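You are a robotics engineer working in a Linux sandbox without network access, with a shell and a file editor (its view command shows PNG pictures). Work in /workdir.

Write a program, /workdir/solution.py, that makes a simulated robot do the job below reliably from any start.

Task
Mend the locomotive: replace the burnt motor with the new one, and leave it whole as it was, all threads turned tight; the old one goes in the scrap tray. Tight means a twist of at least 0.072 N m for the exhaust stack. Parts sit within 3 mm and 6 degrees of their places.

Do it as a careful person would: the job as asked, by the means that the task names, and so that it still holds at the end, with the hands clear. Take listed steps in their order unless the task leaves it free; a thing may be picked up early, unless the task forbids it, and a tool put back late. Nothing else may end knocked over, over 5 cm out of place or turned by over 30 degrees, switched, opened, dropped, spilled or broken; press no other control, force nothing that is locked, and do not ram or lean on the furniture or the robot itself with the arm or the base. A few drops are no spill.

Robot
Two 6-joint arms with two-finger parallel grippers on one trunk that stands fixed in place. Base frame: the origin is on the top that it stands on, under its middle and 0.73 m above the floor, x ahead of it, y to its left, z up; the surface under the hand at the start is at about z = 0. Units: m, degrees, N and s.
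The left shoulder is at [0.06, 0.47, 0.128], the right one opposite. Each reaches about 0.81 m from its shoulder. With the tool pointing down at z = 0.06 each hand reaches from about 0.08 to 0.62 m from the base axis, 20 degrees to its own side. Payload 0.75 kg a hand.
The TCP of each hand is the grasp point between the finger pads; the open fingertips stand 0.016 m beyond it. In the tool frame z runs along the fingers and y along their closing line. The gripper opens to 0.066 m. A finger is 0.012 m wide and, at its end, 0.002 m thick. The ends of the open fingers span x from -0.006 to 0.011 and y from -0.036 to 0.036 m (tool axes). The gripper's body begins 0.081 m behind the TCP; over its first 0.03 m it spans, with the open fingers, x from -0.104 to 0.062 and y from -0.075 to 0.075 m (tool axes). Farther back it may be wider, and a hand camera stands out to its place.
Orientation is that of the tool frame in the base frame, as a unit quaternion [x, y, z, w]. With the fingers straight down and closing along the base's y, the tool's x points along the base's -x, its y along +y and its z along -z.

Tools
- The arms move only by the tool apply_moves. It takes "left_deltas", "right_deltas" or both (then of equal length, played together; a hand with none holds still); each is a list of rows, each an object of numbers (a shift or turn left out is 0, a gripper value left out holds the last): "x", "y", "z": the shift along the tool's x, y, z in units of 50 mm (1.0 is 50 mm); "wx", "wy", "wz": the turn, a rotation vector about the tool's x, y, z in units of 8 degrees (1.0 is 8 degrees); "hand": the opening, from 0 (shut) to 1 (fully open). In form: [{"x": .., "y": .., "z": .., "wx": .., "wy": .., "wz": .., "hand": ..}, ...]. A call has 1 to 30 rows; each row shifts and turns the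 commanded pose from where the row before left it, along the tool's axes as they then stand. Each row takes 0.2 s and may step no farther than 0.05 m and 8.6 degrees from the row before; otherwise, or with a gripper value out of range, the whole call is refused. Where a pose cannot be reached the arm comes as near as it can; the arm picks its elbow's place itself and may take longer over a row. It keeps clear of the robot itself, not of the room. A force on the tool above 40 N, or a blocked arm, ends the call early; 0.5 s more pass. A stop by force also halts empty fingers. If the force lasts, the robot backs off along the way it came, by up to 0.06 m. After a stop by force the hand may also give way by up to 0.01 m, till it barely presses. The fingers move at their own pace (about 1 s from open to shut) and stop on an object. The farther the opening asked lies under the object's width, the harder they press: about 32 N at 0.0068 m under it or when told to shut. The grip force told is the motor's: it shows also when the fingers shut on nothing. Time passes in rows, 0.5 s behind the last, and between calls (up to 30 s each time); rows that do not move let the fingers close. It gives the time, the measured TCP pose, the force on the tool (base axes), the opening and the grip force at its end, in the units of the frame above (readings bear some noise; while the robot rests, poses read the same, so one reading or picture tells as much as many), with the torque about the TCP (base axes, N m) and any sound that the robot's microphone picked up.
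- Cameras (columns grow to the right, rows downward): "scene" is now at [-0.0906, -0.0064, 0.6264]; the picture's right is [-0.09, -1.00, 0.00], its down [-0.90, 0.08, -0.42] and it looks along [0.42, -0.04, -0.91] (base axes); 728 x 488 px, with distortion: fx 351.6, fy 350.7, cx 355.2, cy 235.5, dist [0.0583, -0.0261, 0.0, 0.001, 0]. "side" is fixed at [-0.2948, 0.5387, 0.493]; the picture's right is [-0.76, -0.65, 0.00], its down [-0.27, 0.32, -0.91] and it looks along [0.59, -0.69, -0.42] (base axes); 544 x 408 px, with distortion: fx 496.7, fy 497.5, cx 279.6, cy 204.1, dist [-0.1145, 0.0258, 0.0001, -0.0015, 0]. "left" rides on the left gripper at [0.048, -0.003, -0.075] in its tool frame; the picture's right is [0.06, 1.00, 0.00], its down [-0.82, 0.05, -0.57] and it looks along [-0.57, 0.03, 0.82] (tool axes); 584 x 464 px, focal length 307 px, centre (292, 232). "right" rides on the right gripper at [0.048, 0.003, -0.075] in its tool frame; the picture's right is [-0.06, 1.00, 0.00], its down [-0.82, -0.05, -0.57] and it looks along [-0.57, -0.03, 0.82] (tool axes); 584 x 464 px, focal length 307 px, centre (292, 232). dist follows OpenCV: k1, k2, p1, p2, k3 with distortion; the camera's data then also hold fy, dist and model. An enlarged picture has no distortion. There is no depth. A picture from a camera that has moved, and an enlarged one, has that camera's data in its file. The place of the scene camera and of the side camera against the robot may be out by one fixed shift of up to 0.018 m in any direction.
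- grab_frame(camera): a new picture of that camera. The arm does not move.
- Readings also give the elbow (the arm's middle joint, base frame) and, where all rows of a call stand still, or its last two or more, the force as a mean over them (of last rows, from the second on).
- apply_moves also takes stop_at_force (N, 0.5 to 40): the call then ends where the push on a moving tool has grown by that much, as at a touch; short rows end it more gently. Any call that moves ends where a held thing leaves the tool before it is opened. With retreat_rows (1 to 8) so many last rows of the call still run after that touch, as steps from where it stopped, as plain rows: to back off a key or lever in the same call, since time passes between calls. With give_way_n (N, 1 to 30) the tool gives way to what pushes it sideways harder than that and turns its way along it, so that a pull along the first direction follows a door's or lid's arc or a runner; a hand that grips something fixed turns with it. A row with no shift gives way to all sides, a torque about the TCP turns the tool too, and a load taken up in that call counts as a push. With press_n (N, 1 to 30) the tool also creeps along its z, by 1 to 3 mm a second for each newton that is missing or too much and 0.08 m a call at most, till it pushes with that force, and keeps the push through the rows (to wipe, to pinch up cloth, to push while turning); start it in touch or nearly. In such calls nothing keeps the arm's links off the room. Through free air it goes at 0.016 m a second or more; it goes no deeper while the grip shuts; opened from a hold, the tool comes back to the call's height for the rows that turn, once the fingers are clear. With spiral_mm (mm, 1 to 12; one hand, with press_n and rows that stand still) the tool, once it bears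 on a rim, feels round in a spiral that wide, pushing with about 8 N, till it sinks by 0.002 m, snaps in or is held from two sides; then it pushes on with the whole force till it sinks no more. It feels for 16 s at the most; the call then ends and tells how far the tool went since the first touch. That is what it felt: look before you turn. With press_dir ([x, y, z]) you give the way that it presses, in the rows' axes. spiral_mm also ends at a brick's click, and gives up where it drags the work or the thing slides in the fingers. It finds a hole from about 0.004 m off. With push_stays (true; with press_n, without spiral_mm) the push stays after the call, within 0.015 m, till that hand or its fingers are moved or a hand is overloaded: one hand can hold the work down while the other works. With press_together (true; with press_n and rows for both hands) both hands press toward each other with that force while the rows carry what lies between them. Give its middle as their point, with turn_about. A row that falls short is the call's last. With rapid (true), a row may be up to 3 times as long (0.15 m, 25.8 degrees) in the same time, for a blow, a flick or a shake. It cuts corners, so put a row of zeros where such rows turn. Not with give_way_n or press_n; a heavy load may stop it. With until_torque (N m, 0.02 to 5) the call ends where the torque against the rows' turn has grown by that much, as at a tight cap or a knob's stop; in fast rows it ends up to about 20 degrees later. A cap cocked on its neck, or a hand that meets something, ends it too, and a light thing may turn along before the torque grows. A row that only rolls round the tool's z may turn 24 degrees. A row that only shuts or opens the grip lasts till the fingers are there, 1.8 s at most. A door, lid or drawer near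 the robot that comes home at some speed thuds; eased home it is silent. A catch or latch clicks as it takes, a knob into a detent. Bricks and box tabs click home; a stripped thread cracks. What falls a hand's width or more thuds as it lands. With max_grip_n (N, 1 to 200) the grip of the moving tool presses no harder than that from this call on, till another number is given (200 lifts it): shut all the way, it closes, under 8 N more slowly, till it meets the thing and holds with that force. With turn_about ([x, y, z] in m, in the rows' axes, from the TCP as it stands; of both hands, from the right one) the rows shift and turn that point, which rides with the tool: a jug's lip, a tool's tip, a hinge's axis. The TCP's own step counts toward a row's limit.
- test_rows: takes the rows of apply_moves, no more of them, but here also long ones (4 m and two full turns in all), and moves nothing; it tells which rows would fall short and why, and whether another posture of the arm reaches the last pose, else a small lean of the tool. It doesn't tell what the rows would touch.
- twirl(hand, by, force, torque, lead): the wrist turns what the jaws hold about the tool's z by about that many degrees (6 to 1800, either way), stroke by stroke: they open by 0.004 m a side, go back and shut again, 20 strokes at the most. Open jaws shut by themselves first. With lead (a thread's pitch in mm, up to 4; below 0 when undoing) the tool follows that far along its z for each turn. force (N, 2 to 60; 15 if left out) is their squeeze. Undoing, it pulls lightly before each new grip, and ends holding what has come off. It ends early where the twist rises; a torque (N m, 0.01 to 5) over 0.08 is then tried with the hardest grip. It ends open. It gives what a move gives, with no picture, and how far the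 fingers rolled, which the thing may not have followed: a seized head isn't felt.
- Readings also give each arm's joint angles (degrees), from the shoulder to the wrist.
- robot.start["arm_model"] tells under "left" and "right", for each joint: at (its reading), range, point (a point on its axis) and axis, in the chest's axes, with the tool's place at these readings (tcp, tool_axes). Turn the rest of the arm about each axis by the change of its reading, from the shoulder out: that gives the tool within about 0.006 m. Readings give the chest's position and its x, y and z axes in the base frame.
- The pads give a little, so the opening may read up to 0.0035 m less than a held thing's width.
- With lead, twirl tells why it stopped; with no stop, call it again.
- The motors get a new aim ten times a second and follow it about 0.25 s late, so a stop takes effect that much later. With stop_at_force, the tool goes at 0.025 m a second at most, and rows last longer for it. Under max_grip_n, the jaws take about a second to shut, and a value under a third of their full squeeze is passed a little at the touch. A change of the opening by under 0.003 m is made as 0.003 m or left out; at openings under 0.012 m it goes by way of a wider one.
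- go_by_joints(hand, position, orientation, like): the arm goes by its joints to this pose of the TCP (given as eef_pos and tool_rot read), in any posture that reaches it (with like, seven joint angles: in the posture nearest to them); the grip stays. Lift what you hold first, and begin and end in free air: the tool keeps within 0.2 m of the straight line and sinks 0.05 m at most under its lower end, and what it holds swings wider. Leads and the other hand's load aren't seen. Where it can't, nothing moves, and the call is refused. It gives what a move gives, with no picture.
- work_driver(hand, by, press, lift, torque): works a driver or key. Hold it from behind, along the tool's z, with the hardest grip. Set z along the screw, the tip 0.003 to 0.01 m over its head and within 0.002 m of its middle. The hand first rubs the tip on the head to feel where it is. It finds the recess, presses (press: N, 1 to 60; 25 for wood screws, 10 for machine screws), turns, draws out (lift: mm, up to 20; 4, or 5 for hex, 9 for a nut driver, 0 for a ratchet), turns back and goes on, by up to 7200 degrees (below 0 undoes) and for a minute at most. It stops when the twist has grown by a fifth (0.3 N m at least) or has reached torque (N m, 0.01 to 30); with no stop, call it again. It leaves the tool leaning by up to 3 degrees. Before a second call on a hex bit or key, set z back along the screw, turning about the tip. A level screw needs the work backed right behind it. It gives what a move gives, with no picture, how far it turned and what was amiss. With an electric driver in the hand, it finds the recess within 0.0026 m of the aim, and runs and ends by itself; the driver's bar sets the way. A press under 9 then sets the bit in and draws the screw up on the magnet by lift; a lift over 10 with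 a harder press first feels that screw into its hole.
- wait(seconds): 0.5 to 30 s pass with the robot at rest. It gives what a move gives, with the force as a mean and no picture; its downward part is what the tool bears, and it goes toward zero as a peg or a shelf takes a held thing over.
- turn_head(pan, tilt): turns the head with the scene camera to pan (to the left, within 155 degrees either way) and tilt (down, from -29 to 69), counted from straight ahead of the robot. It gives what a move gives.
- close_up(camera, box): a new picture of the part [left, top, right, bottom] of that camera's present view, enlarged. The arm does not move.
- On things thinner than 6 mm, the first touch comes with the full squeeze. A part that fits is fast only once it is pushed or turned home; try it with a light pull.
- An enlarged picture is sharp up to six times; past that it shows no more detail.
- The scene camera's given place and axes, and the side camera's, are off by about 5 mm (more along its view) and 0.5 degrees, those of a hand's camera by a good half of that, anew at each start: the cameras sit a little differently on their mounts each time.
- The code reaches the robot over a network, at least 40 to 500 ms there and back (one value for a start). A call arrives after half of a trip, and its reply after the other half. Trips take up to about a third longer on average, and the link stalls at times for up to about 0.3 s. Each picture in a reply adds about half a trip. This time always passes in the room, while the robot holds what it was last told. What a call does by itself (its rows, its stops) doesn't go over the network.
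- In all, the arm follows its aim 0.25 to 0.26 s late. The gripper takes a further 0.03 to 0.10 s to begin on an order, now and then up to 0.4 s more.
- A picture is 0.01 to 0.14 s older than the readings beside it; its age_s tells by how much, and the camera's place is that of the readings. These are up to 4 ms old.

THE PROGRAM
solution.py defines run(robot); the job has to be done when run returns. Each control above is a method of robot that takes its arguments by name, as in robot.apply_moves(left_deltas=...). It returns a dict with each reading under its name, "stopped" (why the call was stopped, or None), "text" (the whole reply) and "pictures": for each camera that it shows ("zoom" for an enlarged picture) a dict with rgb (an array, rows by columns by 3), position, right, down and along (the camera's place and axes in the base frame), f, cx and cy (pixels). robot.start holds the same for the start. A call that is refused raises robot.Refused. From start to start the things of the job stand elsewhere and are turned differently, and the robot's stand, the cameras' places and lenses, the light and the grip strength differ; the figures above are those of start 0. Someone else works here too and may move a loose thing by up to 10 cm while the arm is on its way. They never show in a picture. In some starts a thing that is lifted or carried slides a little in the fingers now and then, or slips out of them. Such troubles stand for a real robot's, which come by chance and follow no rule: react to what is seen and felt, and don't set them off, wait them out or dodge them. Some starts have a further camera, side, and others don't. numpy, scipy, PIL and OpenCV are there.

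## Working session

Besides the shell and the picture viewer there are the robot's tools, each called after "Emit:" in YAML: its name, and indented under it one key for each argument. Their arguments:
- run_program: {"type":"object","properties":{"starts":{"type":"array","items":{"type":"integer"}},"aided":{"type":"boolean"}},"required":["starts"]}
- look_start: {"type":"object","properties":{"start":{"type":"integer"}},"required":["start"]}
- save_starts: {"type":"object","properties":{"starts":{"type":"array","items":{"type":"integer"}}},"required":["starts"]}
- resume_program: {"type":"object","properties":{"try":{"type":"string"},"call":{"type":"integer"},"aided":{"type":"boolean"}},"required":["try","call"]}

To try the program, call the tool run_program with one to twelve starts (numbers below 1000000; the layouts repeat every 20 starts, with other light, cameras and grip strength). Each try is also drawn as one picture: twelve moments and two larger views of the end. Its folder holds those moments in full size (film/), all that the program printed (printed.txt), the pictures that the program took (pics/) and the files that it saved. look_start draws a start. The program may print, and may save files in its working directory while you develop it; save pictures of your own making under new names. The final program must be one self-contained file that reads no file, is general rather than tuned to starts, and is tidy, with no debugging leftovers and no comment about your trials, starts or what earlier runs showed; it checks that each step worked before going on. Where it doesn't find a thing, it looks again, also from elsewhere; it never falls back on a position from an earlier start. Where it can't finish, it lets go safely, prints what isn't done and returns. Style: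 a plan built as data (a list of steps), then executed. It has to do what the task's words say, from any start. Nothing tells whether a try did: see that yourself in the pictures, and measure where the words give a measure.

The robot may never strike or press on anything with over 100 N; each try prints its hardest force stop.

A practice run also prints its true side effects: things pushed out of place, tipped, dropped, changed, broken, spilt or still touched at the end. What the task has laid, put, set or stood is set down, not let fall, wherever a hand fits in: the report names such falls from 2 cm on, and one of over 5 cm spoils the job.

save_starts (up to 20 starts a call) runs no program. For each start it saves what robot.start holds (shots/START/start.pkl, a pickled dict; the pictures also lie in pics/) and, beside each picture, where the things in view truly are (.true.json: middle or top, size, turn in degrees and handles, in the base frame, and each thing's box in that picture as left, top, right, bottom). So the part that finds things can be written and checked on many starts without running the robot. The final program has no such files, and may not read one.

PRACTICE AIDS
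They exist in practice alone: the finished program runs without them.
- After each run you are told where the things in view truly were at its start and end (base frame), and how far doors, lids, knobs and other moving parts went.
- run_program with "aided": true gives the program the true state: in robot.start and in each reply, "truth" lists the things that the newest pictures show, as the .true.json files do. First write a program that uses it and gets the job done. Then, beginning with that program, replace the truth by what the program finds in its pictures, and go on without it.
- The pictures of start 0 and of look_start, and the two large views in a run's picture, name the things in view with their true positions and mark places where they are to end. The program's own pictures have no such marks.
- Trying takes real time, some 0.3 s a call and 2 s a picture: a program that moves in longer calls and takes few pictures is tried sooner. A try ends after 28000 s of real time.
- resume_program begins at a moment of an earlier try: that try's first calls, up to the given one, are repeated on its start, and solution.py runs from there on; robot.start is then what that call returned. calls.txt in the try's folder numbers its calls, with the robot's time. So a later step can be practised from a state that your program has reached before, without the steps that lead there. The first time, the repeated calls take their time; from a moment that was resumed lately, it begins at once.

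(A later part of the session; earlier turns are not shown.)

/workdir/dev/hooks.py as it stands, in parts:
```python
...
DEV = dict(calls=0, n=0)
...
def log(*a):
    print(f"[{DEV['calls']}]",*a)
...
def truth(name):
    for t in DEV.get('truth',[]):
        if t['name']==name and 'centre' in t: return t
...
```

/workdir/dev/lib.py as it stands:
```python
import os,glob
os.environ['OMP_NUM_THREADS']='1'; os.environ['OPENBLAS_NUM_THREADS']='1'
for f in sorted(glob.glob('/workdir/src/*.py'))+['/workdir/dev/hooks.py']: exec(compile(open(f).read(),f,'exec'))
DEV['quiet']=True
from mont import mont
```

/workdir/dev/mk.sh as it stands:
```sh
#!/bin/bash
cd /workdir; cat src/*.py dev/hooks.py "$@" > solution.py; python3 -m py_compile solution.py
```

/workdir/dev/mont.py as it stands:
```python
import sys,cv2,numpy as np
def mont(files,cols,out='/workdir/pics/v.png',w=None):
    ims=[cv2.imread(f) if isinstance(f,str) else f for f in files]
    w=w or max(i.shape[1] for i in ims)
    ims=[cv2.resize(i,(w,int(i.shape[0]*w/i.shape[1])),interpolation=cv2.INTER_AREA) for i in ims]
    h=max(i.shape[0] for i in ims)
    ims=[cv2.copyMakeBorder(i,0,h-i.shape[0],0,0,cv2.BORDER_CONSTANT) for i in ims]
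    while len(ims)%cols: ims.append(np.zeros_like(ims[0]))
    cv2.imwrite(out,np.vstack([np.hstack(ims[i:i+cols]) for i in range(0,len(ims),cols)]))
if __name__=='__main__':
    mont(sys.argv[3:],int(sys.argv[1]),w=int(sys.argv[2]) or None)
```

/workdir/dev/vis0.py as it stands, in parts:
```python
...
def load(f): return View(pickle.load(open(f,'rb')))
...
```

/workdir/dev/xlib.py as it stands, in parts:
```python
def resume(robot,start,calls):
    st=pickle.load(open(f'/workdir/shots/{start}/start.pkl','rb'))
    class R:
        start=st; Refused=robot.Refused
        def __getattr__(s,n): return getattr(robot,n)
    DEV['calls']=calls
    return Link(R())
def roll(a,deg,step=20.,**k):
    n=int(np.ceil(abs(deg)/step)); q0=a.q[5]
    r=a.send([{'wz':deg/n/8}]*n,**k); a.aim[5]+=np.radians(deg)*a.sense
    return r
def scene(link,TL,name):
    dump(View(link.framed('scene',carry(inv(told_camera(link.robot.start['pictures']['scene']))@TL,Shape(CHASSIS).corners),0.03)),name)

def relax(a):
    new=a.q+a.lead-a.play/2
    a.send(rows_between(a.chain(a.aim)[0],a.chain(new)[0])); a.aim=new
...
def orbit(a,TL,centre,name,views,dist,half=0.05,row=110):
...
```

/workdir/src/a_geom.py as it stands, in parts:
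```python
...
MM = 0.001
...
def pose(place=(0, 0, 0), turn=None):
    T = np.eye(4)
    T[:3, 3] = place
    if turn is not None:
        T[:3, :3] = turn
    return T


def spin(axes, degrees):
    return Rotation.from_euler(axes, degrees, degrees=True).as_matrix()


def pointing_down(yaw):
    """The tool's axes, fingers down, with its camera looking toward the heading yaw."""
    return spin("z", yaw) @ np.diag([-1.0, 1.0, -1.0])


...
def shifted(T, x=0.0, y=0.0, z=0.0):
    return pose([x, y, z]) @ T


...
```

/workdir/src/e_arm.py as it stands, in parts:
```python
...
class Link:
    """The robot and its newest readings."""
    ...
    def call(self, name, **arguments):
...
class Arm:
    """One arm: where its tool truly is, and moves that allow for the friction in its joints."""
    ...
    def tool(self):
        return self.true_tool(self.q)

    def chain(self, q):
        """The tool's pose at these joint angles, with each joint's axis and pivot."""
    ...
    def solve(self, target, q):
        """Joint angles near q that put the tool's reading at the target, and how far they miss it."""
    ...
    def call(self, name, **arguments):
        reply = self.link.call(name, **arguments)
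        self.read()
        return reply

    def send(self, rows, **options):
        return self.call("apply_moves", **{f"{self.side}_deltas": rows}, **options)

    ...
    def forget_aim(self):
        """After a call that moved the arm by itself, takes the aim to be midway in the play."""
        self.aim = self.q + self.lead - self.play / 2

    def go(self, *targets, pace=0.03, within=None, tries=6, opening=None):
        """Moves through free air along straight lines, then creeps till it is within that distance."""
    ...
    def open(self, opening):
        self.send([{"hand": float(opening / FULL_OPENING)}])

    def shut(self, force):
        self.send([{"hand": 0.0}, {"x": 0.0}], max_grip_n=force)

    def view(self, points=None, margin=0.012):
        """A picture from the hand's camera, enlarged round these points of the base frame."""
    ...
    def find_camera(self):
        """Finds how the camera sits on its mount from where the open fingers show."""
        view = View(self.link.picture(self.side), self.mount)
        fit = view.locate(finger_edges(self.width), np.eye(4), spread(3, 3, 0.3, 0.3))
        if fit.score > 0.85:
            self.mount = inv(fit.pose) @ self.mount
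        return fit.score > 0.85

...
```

View /workdir/pics/v.png

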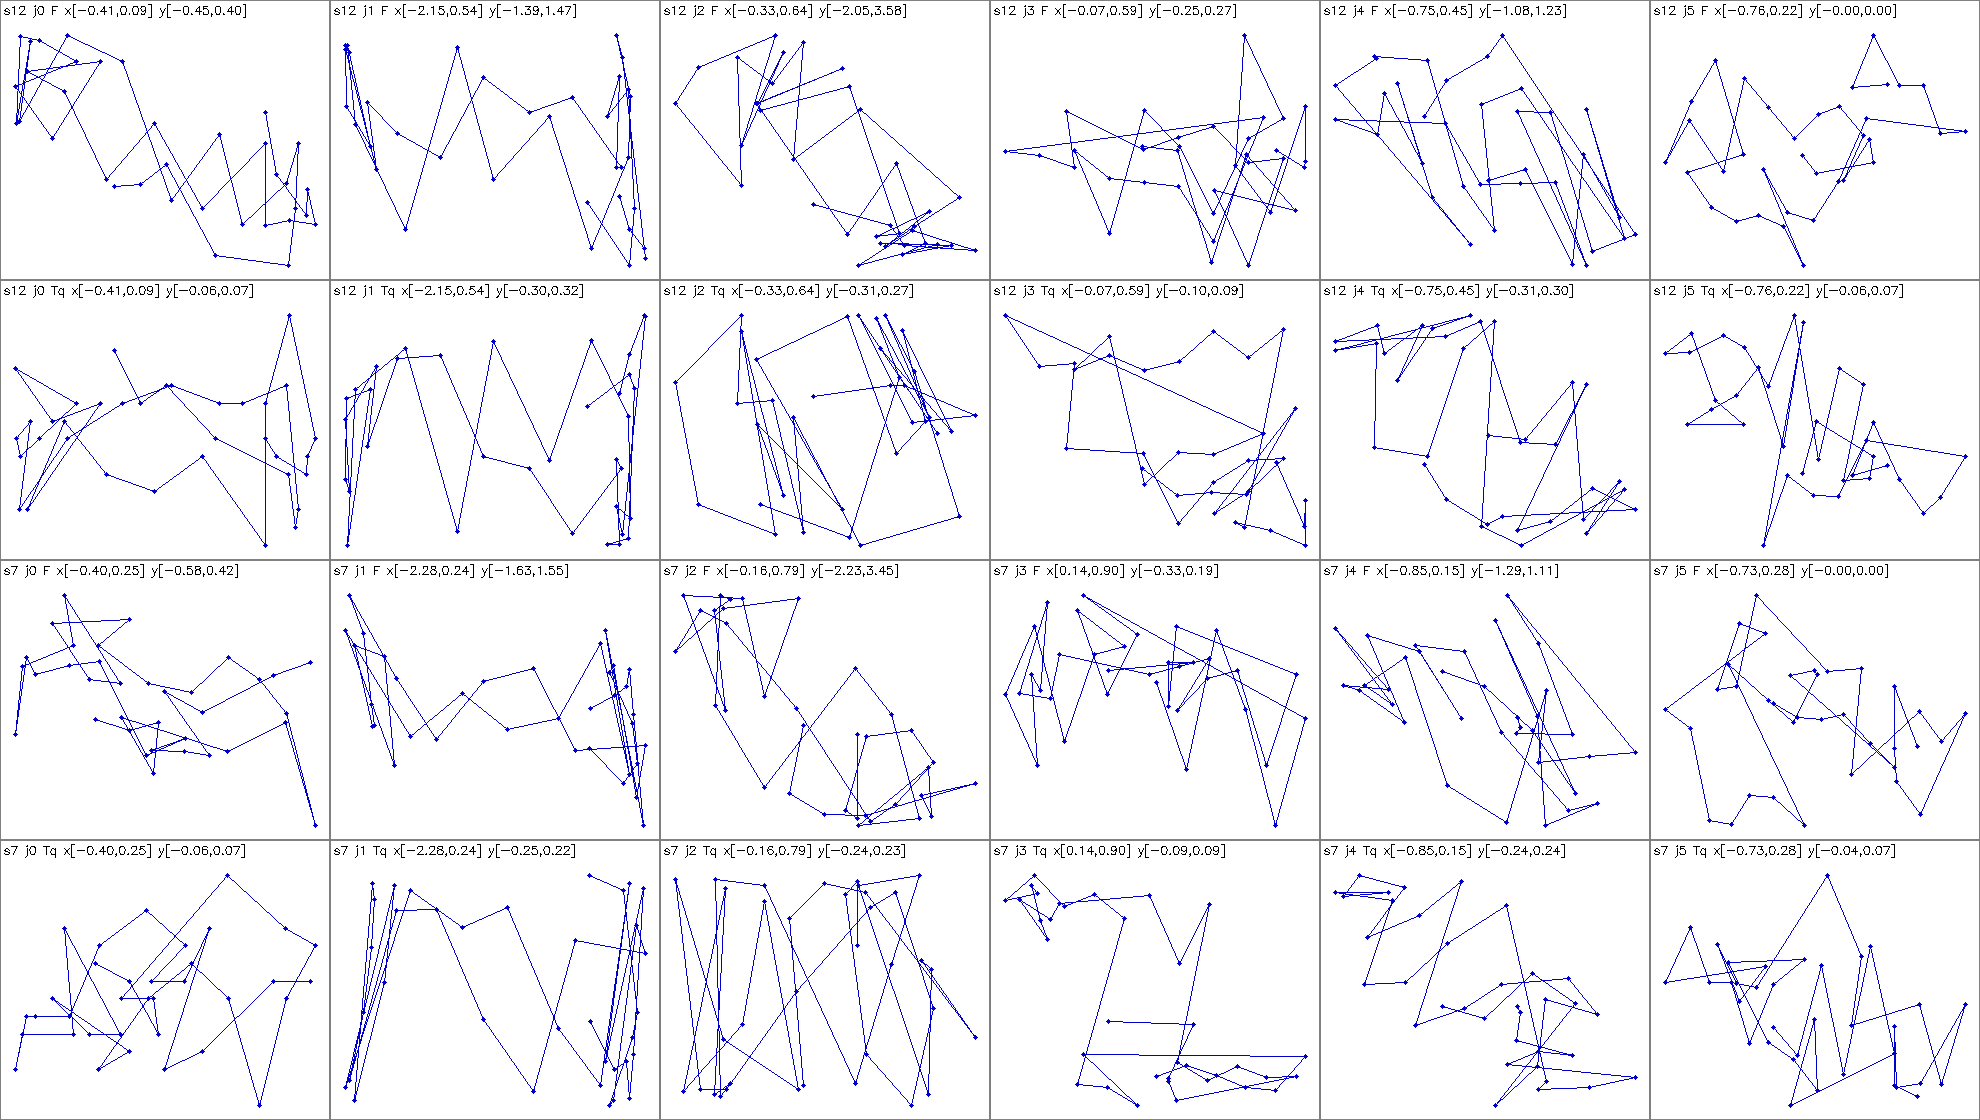

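```bash
cd /workdir/dev; cat > t18.py <<'E'
from bun import *
s=12
class R: 
    start=pickle.load(open(f'/workdir/shots/{s}/start.pkl','rb')); Refused=Exception
a=Arm(Link(R),'right')
rec=pickle.load(open(f'../runs/015_start{s}/rec.pkl','rb'))
for j in (1,4,5):
    R=[r for r in rec if r[0]==f'j{j}']
    for r in R[:24]:
        T,axes,piv=a.chain(r[3]); J=np.c_[np.cross(axes,T[:3,3]-piv),axes]; w=np.linalg.solve(J,r[4])
        print(j,f'{np.degrees(r[2][j]-R[0][2][j]):5.2f}',np.degrees(r[3]-R[0][3]),np.delete(np.array(r[5])-R[0][5],2),(J[:3,:3]@w[:3]),J[3:,3:]@w[3:])
E
python3 t18.py
```

```text
1  0.00 [0. 0. 0. 0. 0. 0.] [0. 0. 0. 0. 0. 0.] [ 0.32 -0.64 -0.09] [-0.03  0.08 -0.  ]
1  0.40 [-0.07  0.03  0.    0.16  0.01 -0.24] [-0.1  0.   0.   0.   0.  -0.1] [ 0.21 -1.38 -1.35] [-0.08  0.16  0.04]
1  0.80 [-0.09  0.38  0.04  0.15  0.03 -0.25] [-0.1  0.4  0.1  0.   0.  -0.1] [ 0.19 -0.73  0.25] [0.01 0.13 0.03]
1  1.20 [-0.09  0.83  0.15  0.15 -0.12 -0.26] [-0.1  0.9  0.1  0.   0.  -0.1] [0.02 0.75 2.08] [-0.02 -0.28  0.  ]
1  1.60 [-0.06  1.42 -0.02  0.11  0.02 -0.07] [-0.1  1.3  0.1  0.   0.  -0.1] [-0.11  0.43  2.07] [-0.01 -0.3   0.  ]
1  2.00 [-0.07  1.71  0.04  0.05 -0.   -0.07] [-0.1  1.7  0.   0.   0.  -0.1] [0.38 0.95 2.63] [ 0.02 -0.3   0.03]
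1  2.40 [-0.05  2.15 -0.02  0.04  0.04 -0.05] [-0.1  2.1  0.   0.1  0.  -0.1] [ 0.23 -0.17  1.23] [-0.02 -0.07  0.03]
1  2.80 [-0.11  2.5  -0.03  0.13  0.04 -0.12] [-0.1  2.5  0.   0.1  0.  -0.1] [ 0.13 -0.16  1.24] [ 0.   -0.09  0.04]
1  2.40 [-0.07  2.54 -0.01  0.07  0.3  -0.07] [-0.1  2.5  0.   0.1  0.3 -0.1] [-0.06  0.73  2.31] [-0.04 -0.26 -0.02]
1  2.00 [-0.08  2.52 -0.    0.07  0.31 -0.08] [-0.1  2.5  0.   0.   0.4 -0.1] [-0.15  0.53  1.42] [ 0.03 -0.09  0.04]
1  1.60 [-0.07  2.54 -0.05  0.07  0.34 -0.07] [-0.1  2.5  0.   0.   0.4 -0.1] [0.36 0.96 1.2 ] [-0.05 -0.06  0.01]
1  1.20 [-0.08  2.52 -0.06  0.01  0.28 -0.08] [-0.1  2.5 -0.1 -0.1  0.3 -0.1] [-0.11 -0.07 -1.3 ] [ 0.09  0.21 -0.02]
1  0.80 [-0.05  2.51 -0.13  0.01  0.35 -0.05] [-0.1  2.5 -0.1 -0.1  0.3 -0.1] [ 0.21  0.23 -1.78] [-0.02  0.21 -0.03]
1  0.40 [-0.04  2.37  0.02 -0.02  0.08 -0.03] [-0.1  2.4 -0.1 -0.1  0.2 -0.1] [ 0.08  0.61 -2.  ] [ 0.05 -0.03 -0.  ]
1  0.00 [-0.06  1.9  -0.09 -0.02  0.26 -0.06] [-0.1  1.9 -0.1 -0.1  0.2 -0.1] [-0.28 -0.2  -2.75] [-0.08  0.18  0.03]
1 -0.40 [-0.02  1.78 -0.17 -0.02  0.45 -0.02] [-0.1  1.7 -0.1  0.   0.4 -0.1] [ 0.13  1.31 -0.77] [-0.08  0.04  0.  ]
1 -0.80 [-0.06  1.34  0.03  0.02  0.12 -0.06] [-0.1  1.4 -0.1  0.   0.3 -0.1] [ 0.04  1.29 -0.61] [-0.06 -0.15  0.02]
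1 -1.20 [-0.09  0.97 -0.18  0.08  0.38 -0.09] [-0.1  0.9 -0.1  0.   0.3 -0.1] [-0.15  1.4  -0.35] [-0.06 -0.12 -0.01]
1 -1.60 [-0.07  0.57 -0.2   0.09  0.4  -0.08] [-0.1  0.5 -0.1  0.   0.3 -0.1] [ 0.22  0.67 -1.44] [-0.07  0.1   0.  ]
1 -2.00 [-0.07 -0.05 -0.1   0.06  0.25 -0.07] [-0.1 -0.1 -0.1  0.   0.3 -0.1] [ 0.07  0.24 -2.43] [-0.09  0.12  0.04]
1 -2.40 [-0.08 -0.24 -0.1   0.1   0.28 -0.08] [-0.1 -0.2 -0.1  0.   0.3 -0.1] [ 0.41  1.42 -0.09] [ 0.04 -0.3   0.04]
1 -2.80 [-0.13 -0.71 -0.13  0.2   0.3  -0.14] [-0.1 -0.7 -0.1  0.1  0.3 -0.1] [ 0.39  0.52 -1.7 ] [-0.07  0.12 -0.01]
1 -2.40 [-0.1  -0.77 -0.05  0.17  0.03 -0.11] [-0.1 -0.8 -0.1  0.1  0.1 -0.1] [ 0.28 -0.73 -3.39] [0.02 0.23 0.03]
1 -2.00 [-0.11 -0.83  0.16  0.07 -0.05 -0.12] [-0.1 -0.8  0.1  0.   0.1 -0.1] [-0.04  1.32  0.88] [-0.03 -0.26 -0.02]
4  0.00 [0. 0. 0. 0. 0. 0.] [0. 0. 0. 0. 0. 0.] [-0.26 -0.28 -0.5 ] [-0.04 -0.02  0.  ]
4  0.14 [-0.01 -0.02  0.03 -0.   -0.01 -0.01] [0. 0. 0. 0. 0. 0.] [ 0.04 -0.22 -0.31] [-0.06 -0.03 -0.02]
4  0.28 [ 0.    0.05  0.16 -0.03 -0.05  0.01] [0.  0.  0.2 0.  0.  0. ] [-0.25 -0.69 -1.92] [-0.02  0.13 -0.05]
4  0.42 [-0.03  0.03  0.15  0.28  0.04 -0.05] [0.  0.  0.2 0.2 0.  0. ] [ 0.02 -0.22 -0.11] [-0.08 -0.24  0.01]
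4  0.56 [-0.02  0.02  0.17  0.28  0.04 -0.04] [0.  0.  0.3 0.2 0.  0. ] [ 0.13 -0.23 -0.96] [-0.07 -0.14  0.04]
4  0.70 [0.02 0.03 0.17 0.06 0.31 0.02] [0.  0.  0.3 0.  0.3 0. ] [-0.28  0.3   0.85] [ 0.05 -0.28 -0.03]
4  0.84 [ 0.03 -0.    0.21  0.06  0.3   0.02] [0.  0.  0.3 0.  0.4 0. ] [-0.43 -0.59 -1.5 ] [ 0.06 -0.16 -0.01]
4  0.98 [ 0.    0.07  0.19  0.18  0.85 -0.01] [0.  0.  0.3 0.1 0.9 0. ] [0.23 0.78 1.48] [-0.08 -0.31  0.04]
4  0.84 [ 0.    0.07  0.18  0.18  0.87 -0.01] [0.1 0.  0.3 0.1 0.9 0. ] [-0.07  0.99  1.41] [-0.05 -0.26 -0.01]
4  0.70 [0.05 0.05 0.19 0.06 0.68 0.05] [0.  0.  0.3 0.1 0.7 0. ] [-0.32 -0.85 -1.59] [-0.03  0.29  0.  ]
4  0.56 [0.05 0.05 0.21 0.06 0.66 0.05] [0.  0.  0.3 0.1 0.7 0. ] [ 0.5  -0.26 -0.57] [-0.06  0.21 -0.02]
4  0.42 [0.04 0.06 0.2  0.06 0.66 0.04] [0.  0.  0.3 0.1 0.7 0. ] [0.06 1.33 2.24] [-0.01 -0.07  0.03]
4  0.28 [0.04 0.05 0.13 0.06 0.74 0.04] [0.  0.  0.2 0.1 0.7 0. ] [0.3  1.03 2.08] [-0.05 -0.05  0.  ]
4  0.14 [0.02 0.01 0.17 0.09 0.59 0.01] [0.  0.  0.2 0.1 0.6 0. ] [0.06 0.5  1.67] [-0.06  0.23 -0.01]
4  0.00 [0.03 0.03 0.12 0.09 0.61 0.02] [0.  0.  0.2 0.1 0.6 0. ] [0.27 0.24 1.12] [-0.03  0.21 -0.02]
4 -0.14 [-0.05  0.01  0.13  0.31 -0.07 -0.07] [0.  0.  0.2 0.2 0.  0. ] [-0.08 -0.82 -1.76] [-0.04  0.3  -0.01]
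4 -0.28 [-0.05  0.03  0.09  0.31 -0.06 -0.07] [0.  0.  0.2 0.2 0.  0. ] [ 0.15 -0.19 -0.67] [-0.09  0.27  0.04]
4 -0.42 [-0.05  0.03  0.09  0.31 -0.06 -0.07] [ 0.   0.   0.2  0.2 -0.1  0. ] [0.19 0.36 1.24] [-0.05  0.13  0.04]
4 -0.56 [ 0.01 -0.01  0.18  0.19 -0.3  -0.01] [ 0.   0.   0.2  0.2 -0.2  0. ] [ 0.21 -0.03 -0.1 ] [-0.02  0.28  0.04]
4 -0.70 [ 0.    0.02  0.14  0.19 -0.29 -0.01] [ 0.   0.   0.2  0.2 -0.2  0. ] [0.12 0.05 0.89] [0.   0.2  0.01]
4 -0.84 [-0.    0.03  0.08  0.23 -0.4  -0.02] [ 0.   0.   0.1  0.2 -0.4  0. ] [ 0.62 -0.47 -0.05] [-0.    0.28  0.  ]
4 -0.98 [-0.01  0.05  0.03  0.22 -0.37 -0.02] [ 0.   0.   0.1  0.2 -0.4  0. ] [-0.32  0.15  0.62] [-0.    0.23  0.01]
4 -0.84 [ 0.    0.01  0.12  0.2  -0.67 -0.01] [ 0.   0.   0.1  0.2 -0.5  0. ] [ 0.17 -0.33  0.2 ] [-0.04  0.25  0.02]
4 -0.70 [ 0.    0.01  0.12  0.2  -0.67 -0.01] [ 0.   0.   0.1  0.2 -0.5  0. ] [-0.53 -0.85 -0.98] [-0.01  0.29  0.02]
5  0.00 [0. 0. 0. 0. 0. 0.] [0. 0. 0. 0. 0. 0.] [-0.14 -0.49 -1.28] [-0.06  0.13 -0.02]
5  0.08 [-0.05 -0.06  0.1   0.1  -0.11  0.2 ] [0.  0.  0.  0.  0.  0.3] [-0.08 -0.76 -1.59] [ 0.03  0.16 -0.02]
5  0.16 [-0.04 -0.06  0.15  0.1  -0.15  0.21] [0.  0.  0.  0.  0.  0.3] [-0.42 -0.59 -1.46] [0.04 0.13 0.01]
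5  0.24 [-0.05 -0.08  0.19  0.1  -0.17  0.2 ] [0.1 0.  0.  0.  0.  0.3] [-0.14 -0.78 -1.48] [ 0.07  0.11 -0.02]
5  0.32 [-0.05 -0.08  0.21  0.1  -0.19  0.2 ] [0.1 0.  0.1 0.  0.  0.3] [-0.1  -0.93 -1.69] [ 0.05  0.08 -0.04]
5  0.40 [-0.03  0.01  0.11  0.07 -0.02  0.22] [0.1 0.  0.1 0.  0.  0.3] [ 0.16 -0.66 -1.36] [ 0.06  0.12 -0.03]
5  0.48 [-0.03  0.01  0.11  0.07 -0.02  0.22] [0.1 0.  0.1 0.  0.  0.3] [ 0.11 -0.69 -1.25] [ 0.02  0.1  -0.01]
5  0.56 [-0.03  0.01  0.13  0.08 -0.04  0.63] [0.1 0.  0.1 0.  0.  0.7] [-0.35  0.51  0.74] [ 0.04 -0.14 -0.  ]
5  0.48 [-0.02 -0.    0.12  0.08 -0.03  0.64] [0.1 0.  0.1 0.  0.  0.7] [-0.07  0.24  0.9 ] [ 0.05 -0.15 -0.03]
5  0.40 [-0.02 -0.    0.12  0.08 -0.03  0.64] [0.1 0.  0.1 0.  0.  0.7] [0.17 0.6  1.19] [ 0.04 -0.16 -0.03]
5  0.32 [-0.02  0.01  0.08  0.08  0.    0.65] [0.1 0.  0.1 0.  0.  0.7] [0.21 0.36 0.75] [ 0.02 -0.17 -0.02]
5  0.24 [-0.02  0.01  0.08  0.08  0.    0.65] [0.1 0.  0.  0.  0.  0.7] [-0.13  0.66  1.14] [ 0.   -0.13 -0.06]
5  0.16 [ 0.02  0.06 -0.01 -0.02  0.1   0.43] [ 0.1  0.   0.  -0.1  0.   0.4] [0.32 0.78 1.71] [ 0.1  -0.17  0.06]
5  0.08 [ 0.01 -0.03  0.12  0.01 -0.09  0.42] [ 0.1  0.   0.  -0.1  0.   0.4] [0.06 0.73 1.71] [ 0.08 -0.15 -0.01]
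5  0.00 [ 0.01 -0.03  0.1   0.01 -0.07  0.42] [ 0.1  0.   0.  -0.1  0.   0.4] [0.04 0.51 1.41] [ 0.03 -0.18  0.04]
5 -0.08 [ 0.01 -0.01  0.05  0.01 -0.04  0.42] [ 0.1  0.   0.  -0.1  0.   0.4] [0.12 0.9  1.58] [ 0.11 -0.15  0.02]
5 -0.16 [ 0.01 -0.01  0.03  0.01 -0.02  0.42] [ 0.1  0.1  0.  -0.1  0.1  0.4] [0.12 0.41 0.96] [ 0.08 -0.14  0.01]
5 -0.24 [ 0.01 -0.01  0.03  0.01 -0.02  0.42] [ 0.1  0.1 -0.1 -0.1  0.1  0.4] [-0.13  0.61  1.16] [ 0.05 -0.13  0.01]
5 -0.32 [-0.   -0.    0.    0.   -0.    0.15] [ 0.1  0.1 -0.1 -0.1  0.1  0.1] [ 0.13 -0.59 -0.8 ] [ 0.05 -0.11  0.01]
5 -0.40 [ 0.01 -0.01  0.03  0.01 -0.02  0.17] [ 0.1  0.1 -0.1 -0.1  0.1  0.1] [-0.36 -0.03 -0.74] [-0.   -0.08  0.02]
5 -0.48 [ 0.01 -0.01  0.03  0.01 -0.02  0.17] [ 0.1  0.1 -0.1 -0.1  0.1  0.1] [-0.21  0.12 -0.3 ] [ 0.04 -0.05  0.06]
5 -0.56 [ 0.02 -0.03  0.07  0.01 -0.04  0.17] [ 0.1  0.1  0.  -0.1  0.1  0.1] [ 0.09  0.11 -0.04] [ 0.06 -0.05  0.05]
5 -0.48 [ 0.02 -0.03  0.09  0.01 -0.05  0.17] [ 0.1  0.1  0.  -0.1  0.1  0.1] [-0.11 -0.27 -0.51] [ 0.05 -0.05  0.05]
5 -0.40 [-0.01  0.03 -0.01  0.07  0.07  0.14] [ 0.1  0.1  0.  -0.1  0.1  0.1] [ 0.22  0.07 -0.29] [ 0.06 -0.05  0.06]
```

```bash
cd /workdir; cat > dev/x8.py <<'E'
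def run(robot):
    link=resume(robot,12,83); a=Arm(link,'right')
    a.call('wait',seconds=0.5); a.forget_aim()
    a.mount=pose(np.array([46.7,2.8,-75])*MM,spin('xyz',[-35,-0.1,93.4]))
    a.bias=np.radians([0,-1.28,1.64,-0.68,1.36,-0.85,-0.48,1.58,-1.17,0.71])
    def st(tag):
        a.view(); s,l=truth('exhaust stack'),truth('diesel locomotive')
        log(tag,'q6',a['joint angles'][6],'z',round(a.tool[2,3]*1000,1),'Tz',a['torque'][2],'F',a['ft_force'],'stack',s['centre'],s['yaw']-l['yaw'],'loco',l['centre'][:2],l['yaw'])
    a.open(0.03); a.go(shifted(a.tool,z=-0.007),pace=0.003); relax(a); a.shut(30); st('start')
    for k in range(7):
        r=roll(a,150-np.degrees(a.q[5]),step=10,until_torque=0.05); st('turned')
        if r['stopped']: break
        a.open(0.03); roll(a,-300); a.shut(30)
    a.open(0.03); roll(a,-60-np.degrees(a.q[5])); a.shut(30); st('regrip')
    for k in range(12):
        r=a.send([{'wz':1.5/8}]*2+[{'x':0.0}]*3); st('step')
E
dev/mk.sh dev/xlib.py dev/x8.py
```

```text
(no output)
```

Emit:
resume_program:
  try: "011_start12"
  call: 83
  aided: true

```text
start 12: the program crashed; ended at 321 s after 7 calls; force stops 0; side effects: gd exhaust is still touched; picture: runs/016_start12/film.png
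truly, at the start (base frame, m): diesel locomotive middle [0.234, -0.039, 0.056], turned -114.0 degrees; new motor middle [0.306, 0.227, 0.017], turned -90.0 degrees; engine bonnet middle [0.223, -0.063, 0.065], turned -114.0 degrees; exhaust stack middle [0.206, -0.101, 0.11], turned -114.0 degrees; scrap tray top [0.294, -0.304, 0.004], turned -112.0 degrees; scrap tray middle [0.294, -0.304, 0.013], turned -112.0 degrees; motor rest middle [0.306, 0.22, 0.005], turned -90.0 degrees; locomotive leaflet middle [0.624, -0.107, 0.133], turned -88.0 degrees
truly, at the end (base frame, m): diesel locomotive middle [0.231, -0.042, 0.056], turned -115.0 degrees; new motor middle [0.306, 0.227, 0.017], turned -90.0 degrees; engine bonnet middle [0.22, -0.065, 0.065], turned -115.0 degrees; exhaust stack middle [0.202, -0.104, 0.114], turned -152.0 degrees; scrap tray top [0.294, -0.304, 0.004], turned -112.0 degrees; scrap tray middle [0.294, -0.304, 0.013], turned -112.0 degrees; motor rest middle [0.306, 0.22, 0.005], turned -90.0 degrees; locomotive leaflet middle [0.624, -0.107, 0.133], turned -88.0 degrees
[89] start q6 -150.2 z 115.2 Tz -0.02 F [-1.3, -3.0, 0.2] stack [0.202, -0.104, 0.114] -37.0 loco [0.231, -0.042] -115.0
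Traceback (most recent call last):
  File "solution.py", line 410, in call
    reply = getattr(self.robot, name)(**arguments)
Refused: the rows must be a list of 1 to 30 entries

The above exception was the direct cause of the following exception:

Traceback (most recent call last):
  File "solution.py", line 735, in run
    r=roll(a,150-np.degrees(a.q[5]),step=10,until_torque=0.05); st('turned')
  File "solution.py", line 697, in roll
    r=a.send([{'wz':deg/n/8}]*n,**k); a.aim[5]+=np.radians(deg)*a.sense
  File "solution.py", line 520, in send
    return self.call("apply_moves", **{f"{self.side}_deltas": rows}, **options)
           ~~~~~~~~~^^^^^^^^^^^^^^^^^^^^^^^^^^^^^^^^^^^^^^^^^^^^^^^^^^^^^^^^^^^
  File "solution.py", line 515, in call
    reply = self.link.call(name, **arguments)
  File "solution.py", line 646, in _call2
    r=_call(self,name,**k)
  File "solution.py", line 412, in call
    raise Trouble(f"{name} was refused: {refusal}") from refusal
<run_path>.Trouble: apply_moves was refused: the rows must be a list of 1 to 30 entries
```

```bash
cd /workdir; sed -i 's/step=10,until/step=11,until/' dev/x8.py; dev/mk.sh dev/xlib.py dev/x8.py
```

```text
(no output)
```

Emit:
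resume_program:
  try: "011_start12"
  call: 83
  aided: true

```text
start 12: the program ran to its end; ended at 424 s after 56 calls; force stops 0; side effects: gd exhaust is still touched; picture: runs/017_start12/film.png
truly, at the start (base frame, m): diesel locomotive middle [0.234, -0.039, 0.056], turned -114.0 degrees; new motor middle [0.306, 0.227, 0.017], turned -90.0 degrees; engine bonnet middle [0.223, -0.063, 0.065], turned -114.0 degrees; exhaust stack middle [0.206, -0.101, 0.11], turned -114.0 degrees; scrap tray top [0.294, -0.304, 0.004], turned -112.0 degrees; scrap tray middle [0.294, -0.304, 0.013], turned -112.0 degrees; motor rest middle [0.306, 0.22, 0.005], turned -90.0 degrees; locomotive leaflet middle [0.624, -0.107, 0.133], turned -88.0 degrees
truly, at the end (base frame, m): diesel locomotive middle [0.232, -0.043, 0.056], turned -116.0 degrees; new motor middle [0.306, 0.227, 0.017], turned -90.0 degrees; engine bonnet middle [0.221, -0.067, 0.065], turned -116.0 degrees; exhaust stack middle [0.203, -0.105, 0.11], turned 170.0 degrees; scrap tray top [0.294, -0.304, 0.004], turned -112.0 degrees; scrap tray middle [0.294, -0.304, 0.013], turned -112.0 degrees; motor rest middle [0.306, 0.22, 0.005], turned -90.0 degrees; locomotive leaflet middle [0.624, -0.107, 0.133], turned -88.0 degrees
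z 115.9 Tz -0.01 F [1.0, 0.8, 0.7] stack [0.202, -0.104, 0.114] -38.0 loco [0.231, -0.042] -115.0
[91] turned q6 149.3 z 115.1 Tz 0.05 F [-0.3, -1.1, 0.0] stack [0.202, -0.104, 0.113] 23.0 loco [0.231, -0.042] -115.0
[96] turned q6 149.1 z 115.3 Tz 0.03 F [0.2, -0.2, 0.9] stack [0.202, -0.104, 0.112] 83.0 loco [0.231, -0.043] -115.0
[101] turned q6 148.6 z 115.4 Tz 0.01 F [0.7, 2.6, 0.4] stack [0.203, -0.104, 0.112] 144.0 loco [0.231, -0.043] -115.0
[106] turned q6 149.0 z 115.6 Tz 0.05 F [-0.6, -1.0, 0.5] stack [0.202, -0.104, 0.111] 203.0 loco [0.231, -0.043] -115.0
[110] STOPPED apply_moves stopped in row 26 (right hand): the torque grew by the amount asked; the commanded pose is now the measured one
[110] TEXT apply_moves ['stopped in row 26 (right hand): the torque grew by the amount asked; the commanded pose is now the measured one']
[111] turned q6 112.3 z 115.6 Tz -0.09 F [-0.4, -1.9, 0.4] stack [0.203, -0.104, 0.11] -60.0 loco [0.231, -0.042] -114.0
[115] regrip q6 -60.1 z 115.6 Tz -0.04 F [1.0, -0.5, -0.5] stack [0.204, -0.105, 0.11] -61.0 loco [0.232, -0.043] -114.0
[117] step q6 -57.8 z 115.6 Tz 0.14 F [0.0, -1.1, 1.0] stack [0.204, -0.105, 0.11] -63.0 loco [0.232, -0.043] -114.0
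[119] step q6 -55.0 z 115.6 Tz 0.15 F [0.4, -1.5, 0.2] stack [0.203, -0.105, 0.11] -66.0 loco [0.232, -0.043] -114.0
[121] step q6 -52.0 z 115.6 Tz 0.12 F [0.0, 0.1, 0.9] stack [0.203, -0.105, 0.11] 292.0 loco [0.232, -0.043] -115.0
[123] step q6 -49.2 z 115.6 Tz 0.17 F [-0.3, -1.0, -0.2] stack [0.203, -0.105, 0.11] 290.0 loco [0.232, -0.043] -115.0
[125] step q6 -46.1 z 115.6 Tz 0.18 F [0.8, 3.7, 0.3] stack [0.203, -0.105, 0.11] 287.0 loco [0.232, -0.043] -115.0
[127] step q6 -43.3 z 115.6 Tz 0.24 F [1.3, 1.6, 0.2] stack [0.203, -0.105, 0.11] 286.0 loco [0.232, -0.043] -115.0
[129] step q6 -40.2 z 115.6 Tz 0.19 F [-0.8, -2.3, 0.4] stack [0.203, -0.105, 0.11] 286.0 loco [0.232, -0.043] -115.0
[131] step q6 -37.1 z 115.6 Tz 0.15 F [-0.2, 0.0, -1.1] stack [0.203, -0.105, 0.11] 285.0 loco [0.232, -0.043] -115.0
[133] step q6 -33.9 z 115.6 Tz 0.1 F [0.2, -0.8, -0.8] stack [0.203, -0.105, 0.11] 286.0 loco [0.232, -0.043] -116.0
[135] step q6 -30.9 z 115.7 Tz 0.11 F [0.2, -1.4, -0.7] stack [0.203, -0.105, 0.11] 286.0 loco [0.232, -0.043] -116.0
[137] step q6 -27.7 z 115.7 Tz 0.02 F [0.5, -1.2, -0.2] stack [0.203, -0.105, 0.11] 286.0 loco [0.232, -0.043] -116.0
[139] step q6 -24.8 z 115.7 Tz 0.09 F [1.9, 3.3, 1.0] stack [0.203, -0.105, 0.11] 286.0 loco [0.232, -0.043] -116.0
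```

```bash
cd /workdir; cat > dev/x9.py <<'E'
def run(robot):
    link=Link(robot); a=Arm(link,'left'); DEV['truth']=robot.start['truth']
    m=truth('new motor'); TL=pose(m['centre'][:2]+[0],spin('z',m['yaw']))
    a.find_camera()
    a.go(pose([0.2,0.25,0.2],pointing_down(0)))
    orbit(a,TL,[0,0,0.01],'R',[(90,0),(90,30),(180,0),(180,30),(135,25),(45,20)],0.2,0.065)
E
dev/mk.sh dev/xlib.py dev/x9.py; cd dev; python3 mont.py 5 390 $(for i in $(seq 0 19); do ls ../shots/$i/pics/*scene.png; done)
```

```text
(no output)
```

Emit:
run_program:
  starts: [7]
  aided: true

```text
start 7: the program ran to its end; ended at 37 s after 20 calls; force stops 0; side effects: none; picture: runs/018_start7/film.png
truly, at the start (base frame, m): diesel locomotive middle [0.221, -0.056, 0.056], turned -119.0 degrees; new motor middle [0.206, 0.227, 0.017], turned -90.0 degrees; engine bonnet middle [0.209, -0.079, 0.065], turned -119.0 degrees; exhaust stack middle [0.188, -0.115, 0.11], turned -119.0 degrees; scrap tray top [0.259, -0.351, 0.004], turned -89.0 degrees; scrap tray middle [0.259, -0.351, 0.013], turned -89.0 degrees; motor rest middle [0.206, 0.22, 0.005], turned -90.0 degrees
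truly, at the end (base frame, m): diesel locomotive middle [0.221, -0.056, 0.056], turned -119.0 degrees; new motor middle [0.206, 0.227, 0.017], turned -90.0 degrees; engine bonnet middle [0.209, -0.079, 0.065], turned -119.0 degrees; exhaust stack middle [0.188, -0.115, 0.11], turned -119.0 degrees; scrap tray top [0.259, -0.351, 0.004], turned -89.0 degrees; motor rest middle [0.206, 0.22, 0.005], turned -90.0 degrees; scrap tray middle [0.259, -0.351, 0.013], turned -89.0 degrees; locomotive leaflet middle [0.483, -0.008, 0.133], turned -92.0 degrees
[1]   L001  s=0.99 c=1.00 v=1.00 d=[ 0.1 -3.5 -2.4  0.2 -0.1  0. ] 0.3s
```

View /workdir/pics/v.png

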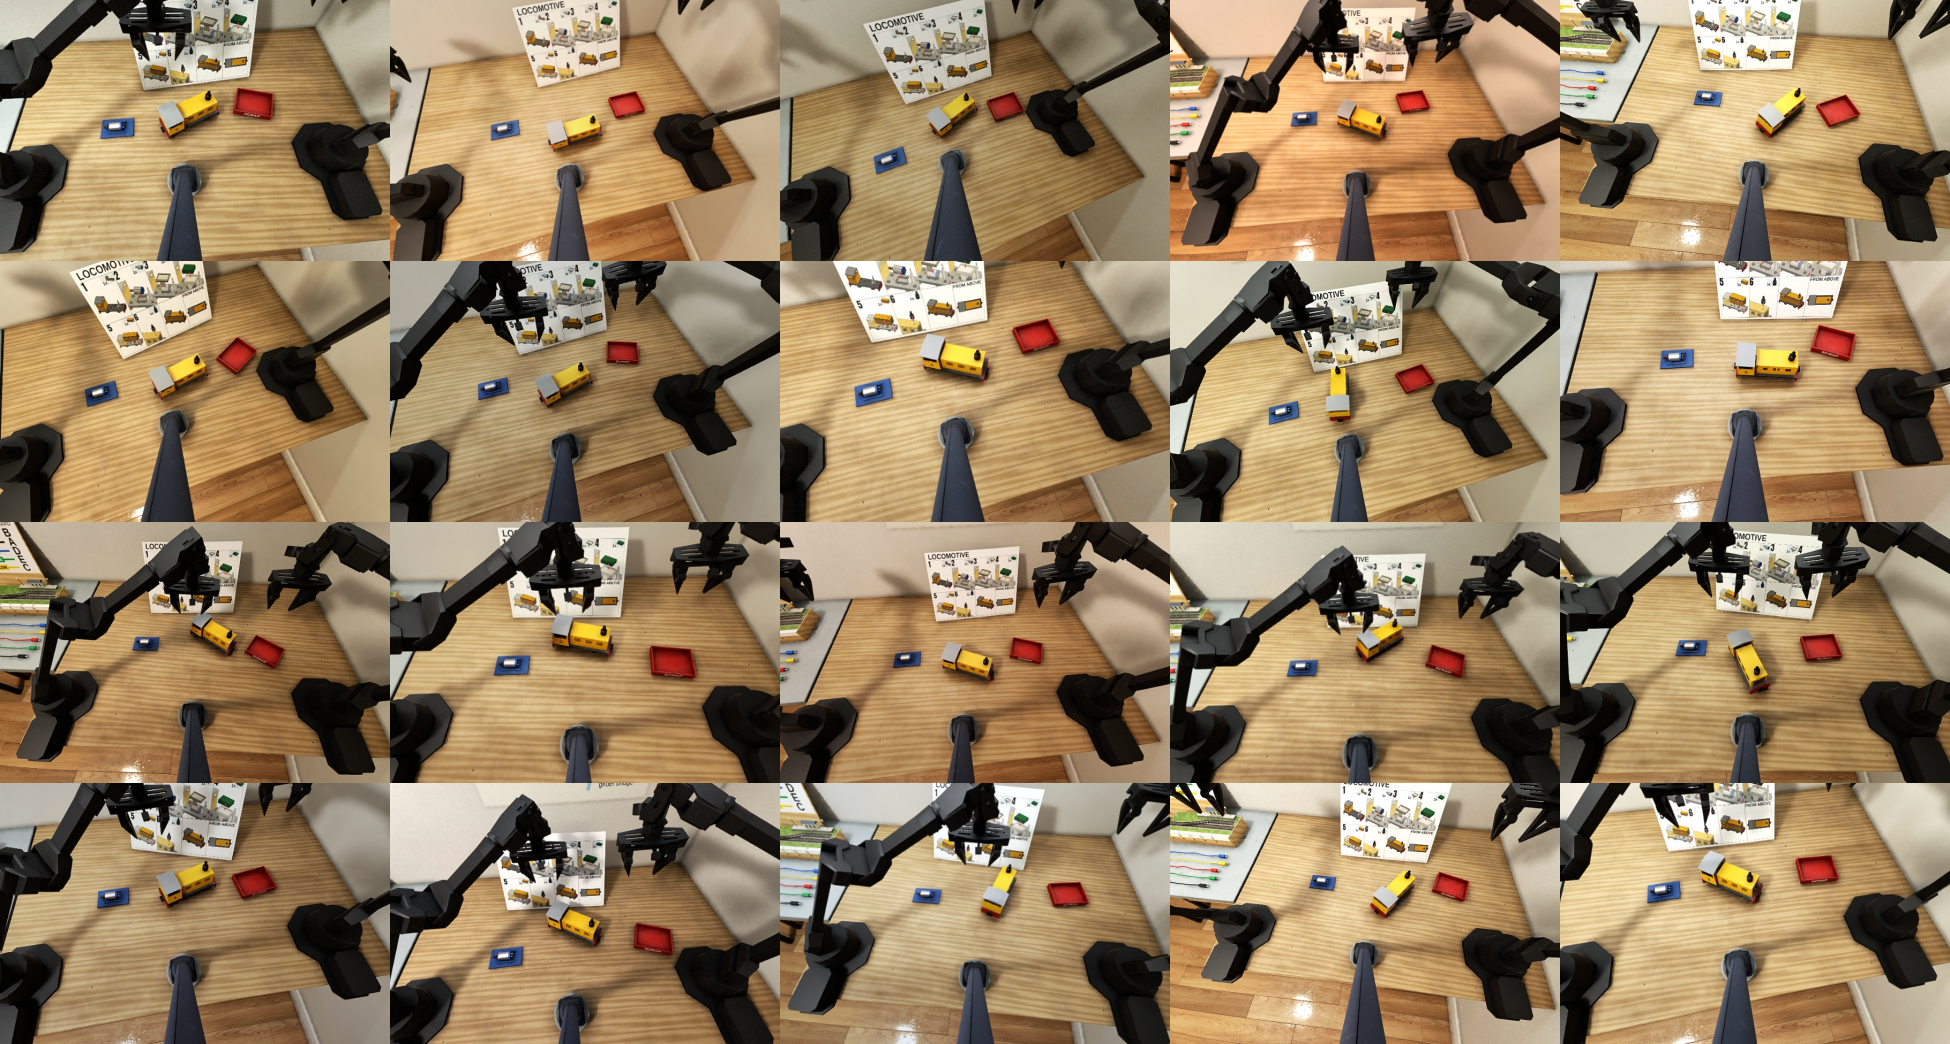

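```bash
cd /workdir/dev; R=../runs/018_start7; python3 mont.py 3 500 $R/R?.png; python3 - <<'E'
import json,numpy as np,pickle,glob
for s in range(20):
    d=json.load(open(glob.glob(f'../shots/{s}/pics/*scene.true.json')[0])); d=d if isinstance(d,list) else d.get('things',d)
    g=lambda n:next((t for t in d if t['name']==n and 'centre' in t),None)
    L,S,T,F,M=g('diesel locomotive'),g('exhaust stack'),g('scrap tray'),g('locomotive leaflet'),g('new motor')
    r=lambda t,sh=(0.06,-0.47):round(float(np.hypot(t['centre'][0]-sh[0],t['centre'][1]-sh[1])),3)
    print(s,L['centre'][:2],L['yaw'],'R',r(L),r(S),'Lft',r(L,(0.06,0.47)),'tray',T['centre'][:2],r(T),'leaf',F and (F['centre'][:2],F['yaw']),M['centre'][0])
E
```

```text
0 [0.217, -0.034] -66.0 R 0.463 0.417 Lft 0.528 tray [0.258, -0.271] 0.281 leaf ([0.469, -0.071], -86.0) 0.206
1 [0.16, -0.055] -84.0 R 0.427 0.363 Lft 0.534 tray [0.254, -0.305] 0.255 leaf None 0.256
2 [0.181, -0.067] -70.0 R 0.421 0.368 Lft 0.55 tray [0.155, -0.291] 0.203 leaf ([0.426, -0.097], -89.0) 0.106
3 [0.248, -0.037] -116.0 R 0.472 0.404 Lft 0.541 tray [0.362, -0.283] 0.355 leaf ([0.611, -0.073], -93.0) 0.306
4 [0.243, -0.087] -43.0 R 0.424 0.41 Lft 0.586 tray [0.289, -0.313] 0.278 leaf ([0.573, 0.086], -84.0) 0.306
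5 [0.158, -0.075] -80.0 R 0.407 0.347 Lft 0.554 tray [0.185, -0.319] 0.196 leaf None 0.206
6 [0.223, -0.054] -74.0 R 0.447 0.395 Lft 0.549 tray [0.326, -0.33] 0.301 leaf ([0.557, -0.1], -85.0) 0.306
7 [0.221, -0.056] -119.0 R 0.444 0.377 Lft 0.55 tray [0.259, -0.351] 0.232 leaf None 0.206
8 [0.21, -0.009] -11.0 R 0.485 0.496 Lft 0.502 tray [0.212, -0.336] 0.203 leaf ([0.459, -0.131], -91.0) 0.206
9 [0.188, -0.085] -98.0 R 0.406 0.34 Lft 0.57 tray [0.273, -0.329] 0.255 leaf ([0.496, -0.15], -94.0) 0.256
10 [0.333, -0.081] -126.0 R 0.475 0.407 Lft 0.615 tray [0.278, -0.302] 0.275 leaf ([0.597, 0.02], -88.0) 0.306
11 [0.331, -0.019] -104.0 R 0.526 0.462 Lft 0.559 tray [0.249, -0.312] 0.246 leaf ([0.557, 0.036], -91.0) 0.256
12 [0.234, -0.039] -114.0 R 0.465 0.397 Lft 0.538 tray [0.294, -0.304] 0.287 leaf ([0.624, -0.107], -88.0) 0.306
13 [0.404, -0.095] -56.0 R 0.509 0.497 Lft 0.661 tray [0.32, -0.348] 0.287 leaf ([0.618, -0.072], -90.0) 0.306
14 [0.22, 0.0] -156.0 R 0.496 0.453 Lft 0.496 tray [0.301, -0.278] 0.308 leaf ([0.573, -0.08], -99.0) 0.306
15 [0.292, -0.056] -72.0 R 0.475 0.432 Lft 0.575 tray [0.284, -0.304] 0.279 leaf ([0.563, -0.082], -108.0) 0.306
16 [0.287, -0.037] -122.0 R 0.489 0.421 Lft 0.555 tray [0.213, -0.328] 0.209 leaf ([0.506, 0.027], -93.0) 0.206
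17 [0.324, -0.079] -21.0 R 0.472 0.492 Lft 0.609 tray [0.355, -0.355] 0.317 leaf ([0.595, 0.011], -96.0) 0.306
18 [0.261, -0.096] -38.0 R 0.425 0.418 Lft 0.601 tray [0.345, -0.348] 0.31 leaf None 0.306
19 [0.283, -0.022] -126.0 R 0.5 0.434 Lft 0.54 tray [0.294, -0.333] 0.271 leaf ([0.575, -0.012], -92.0) 0.306
```

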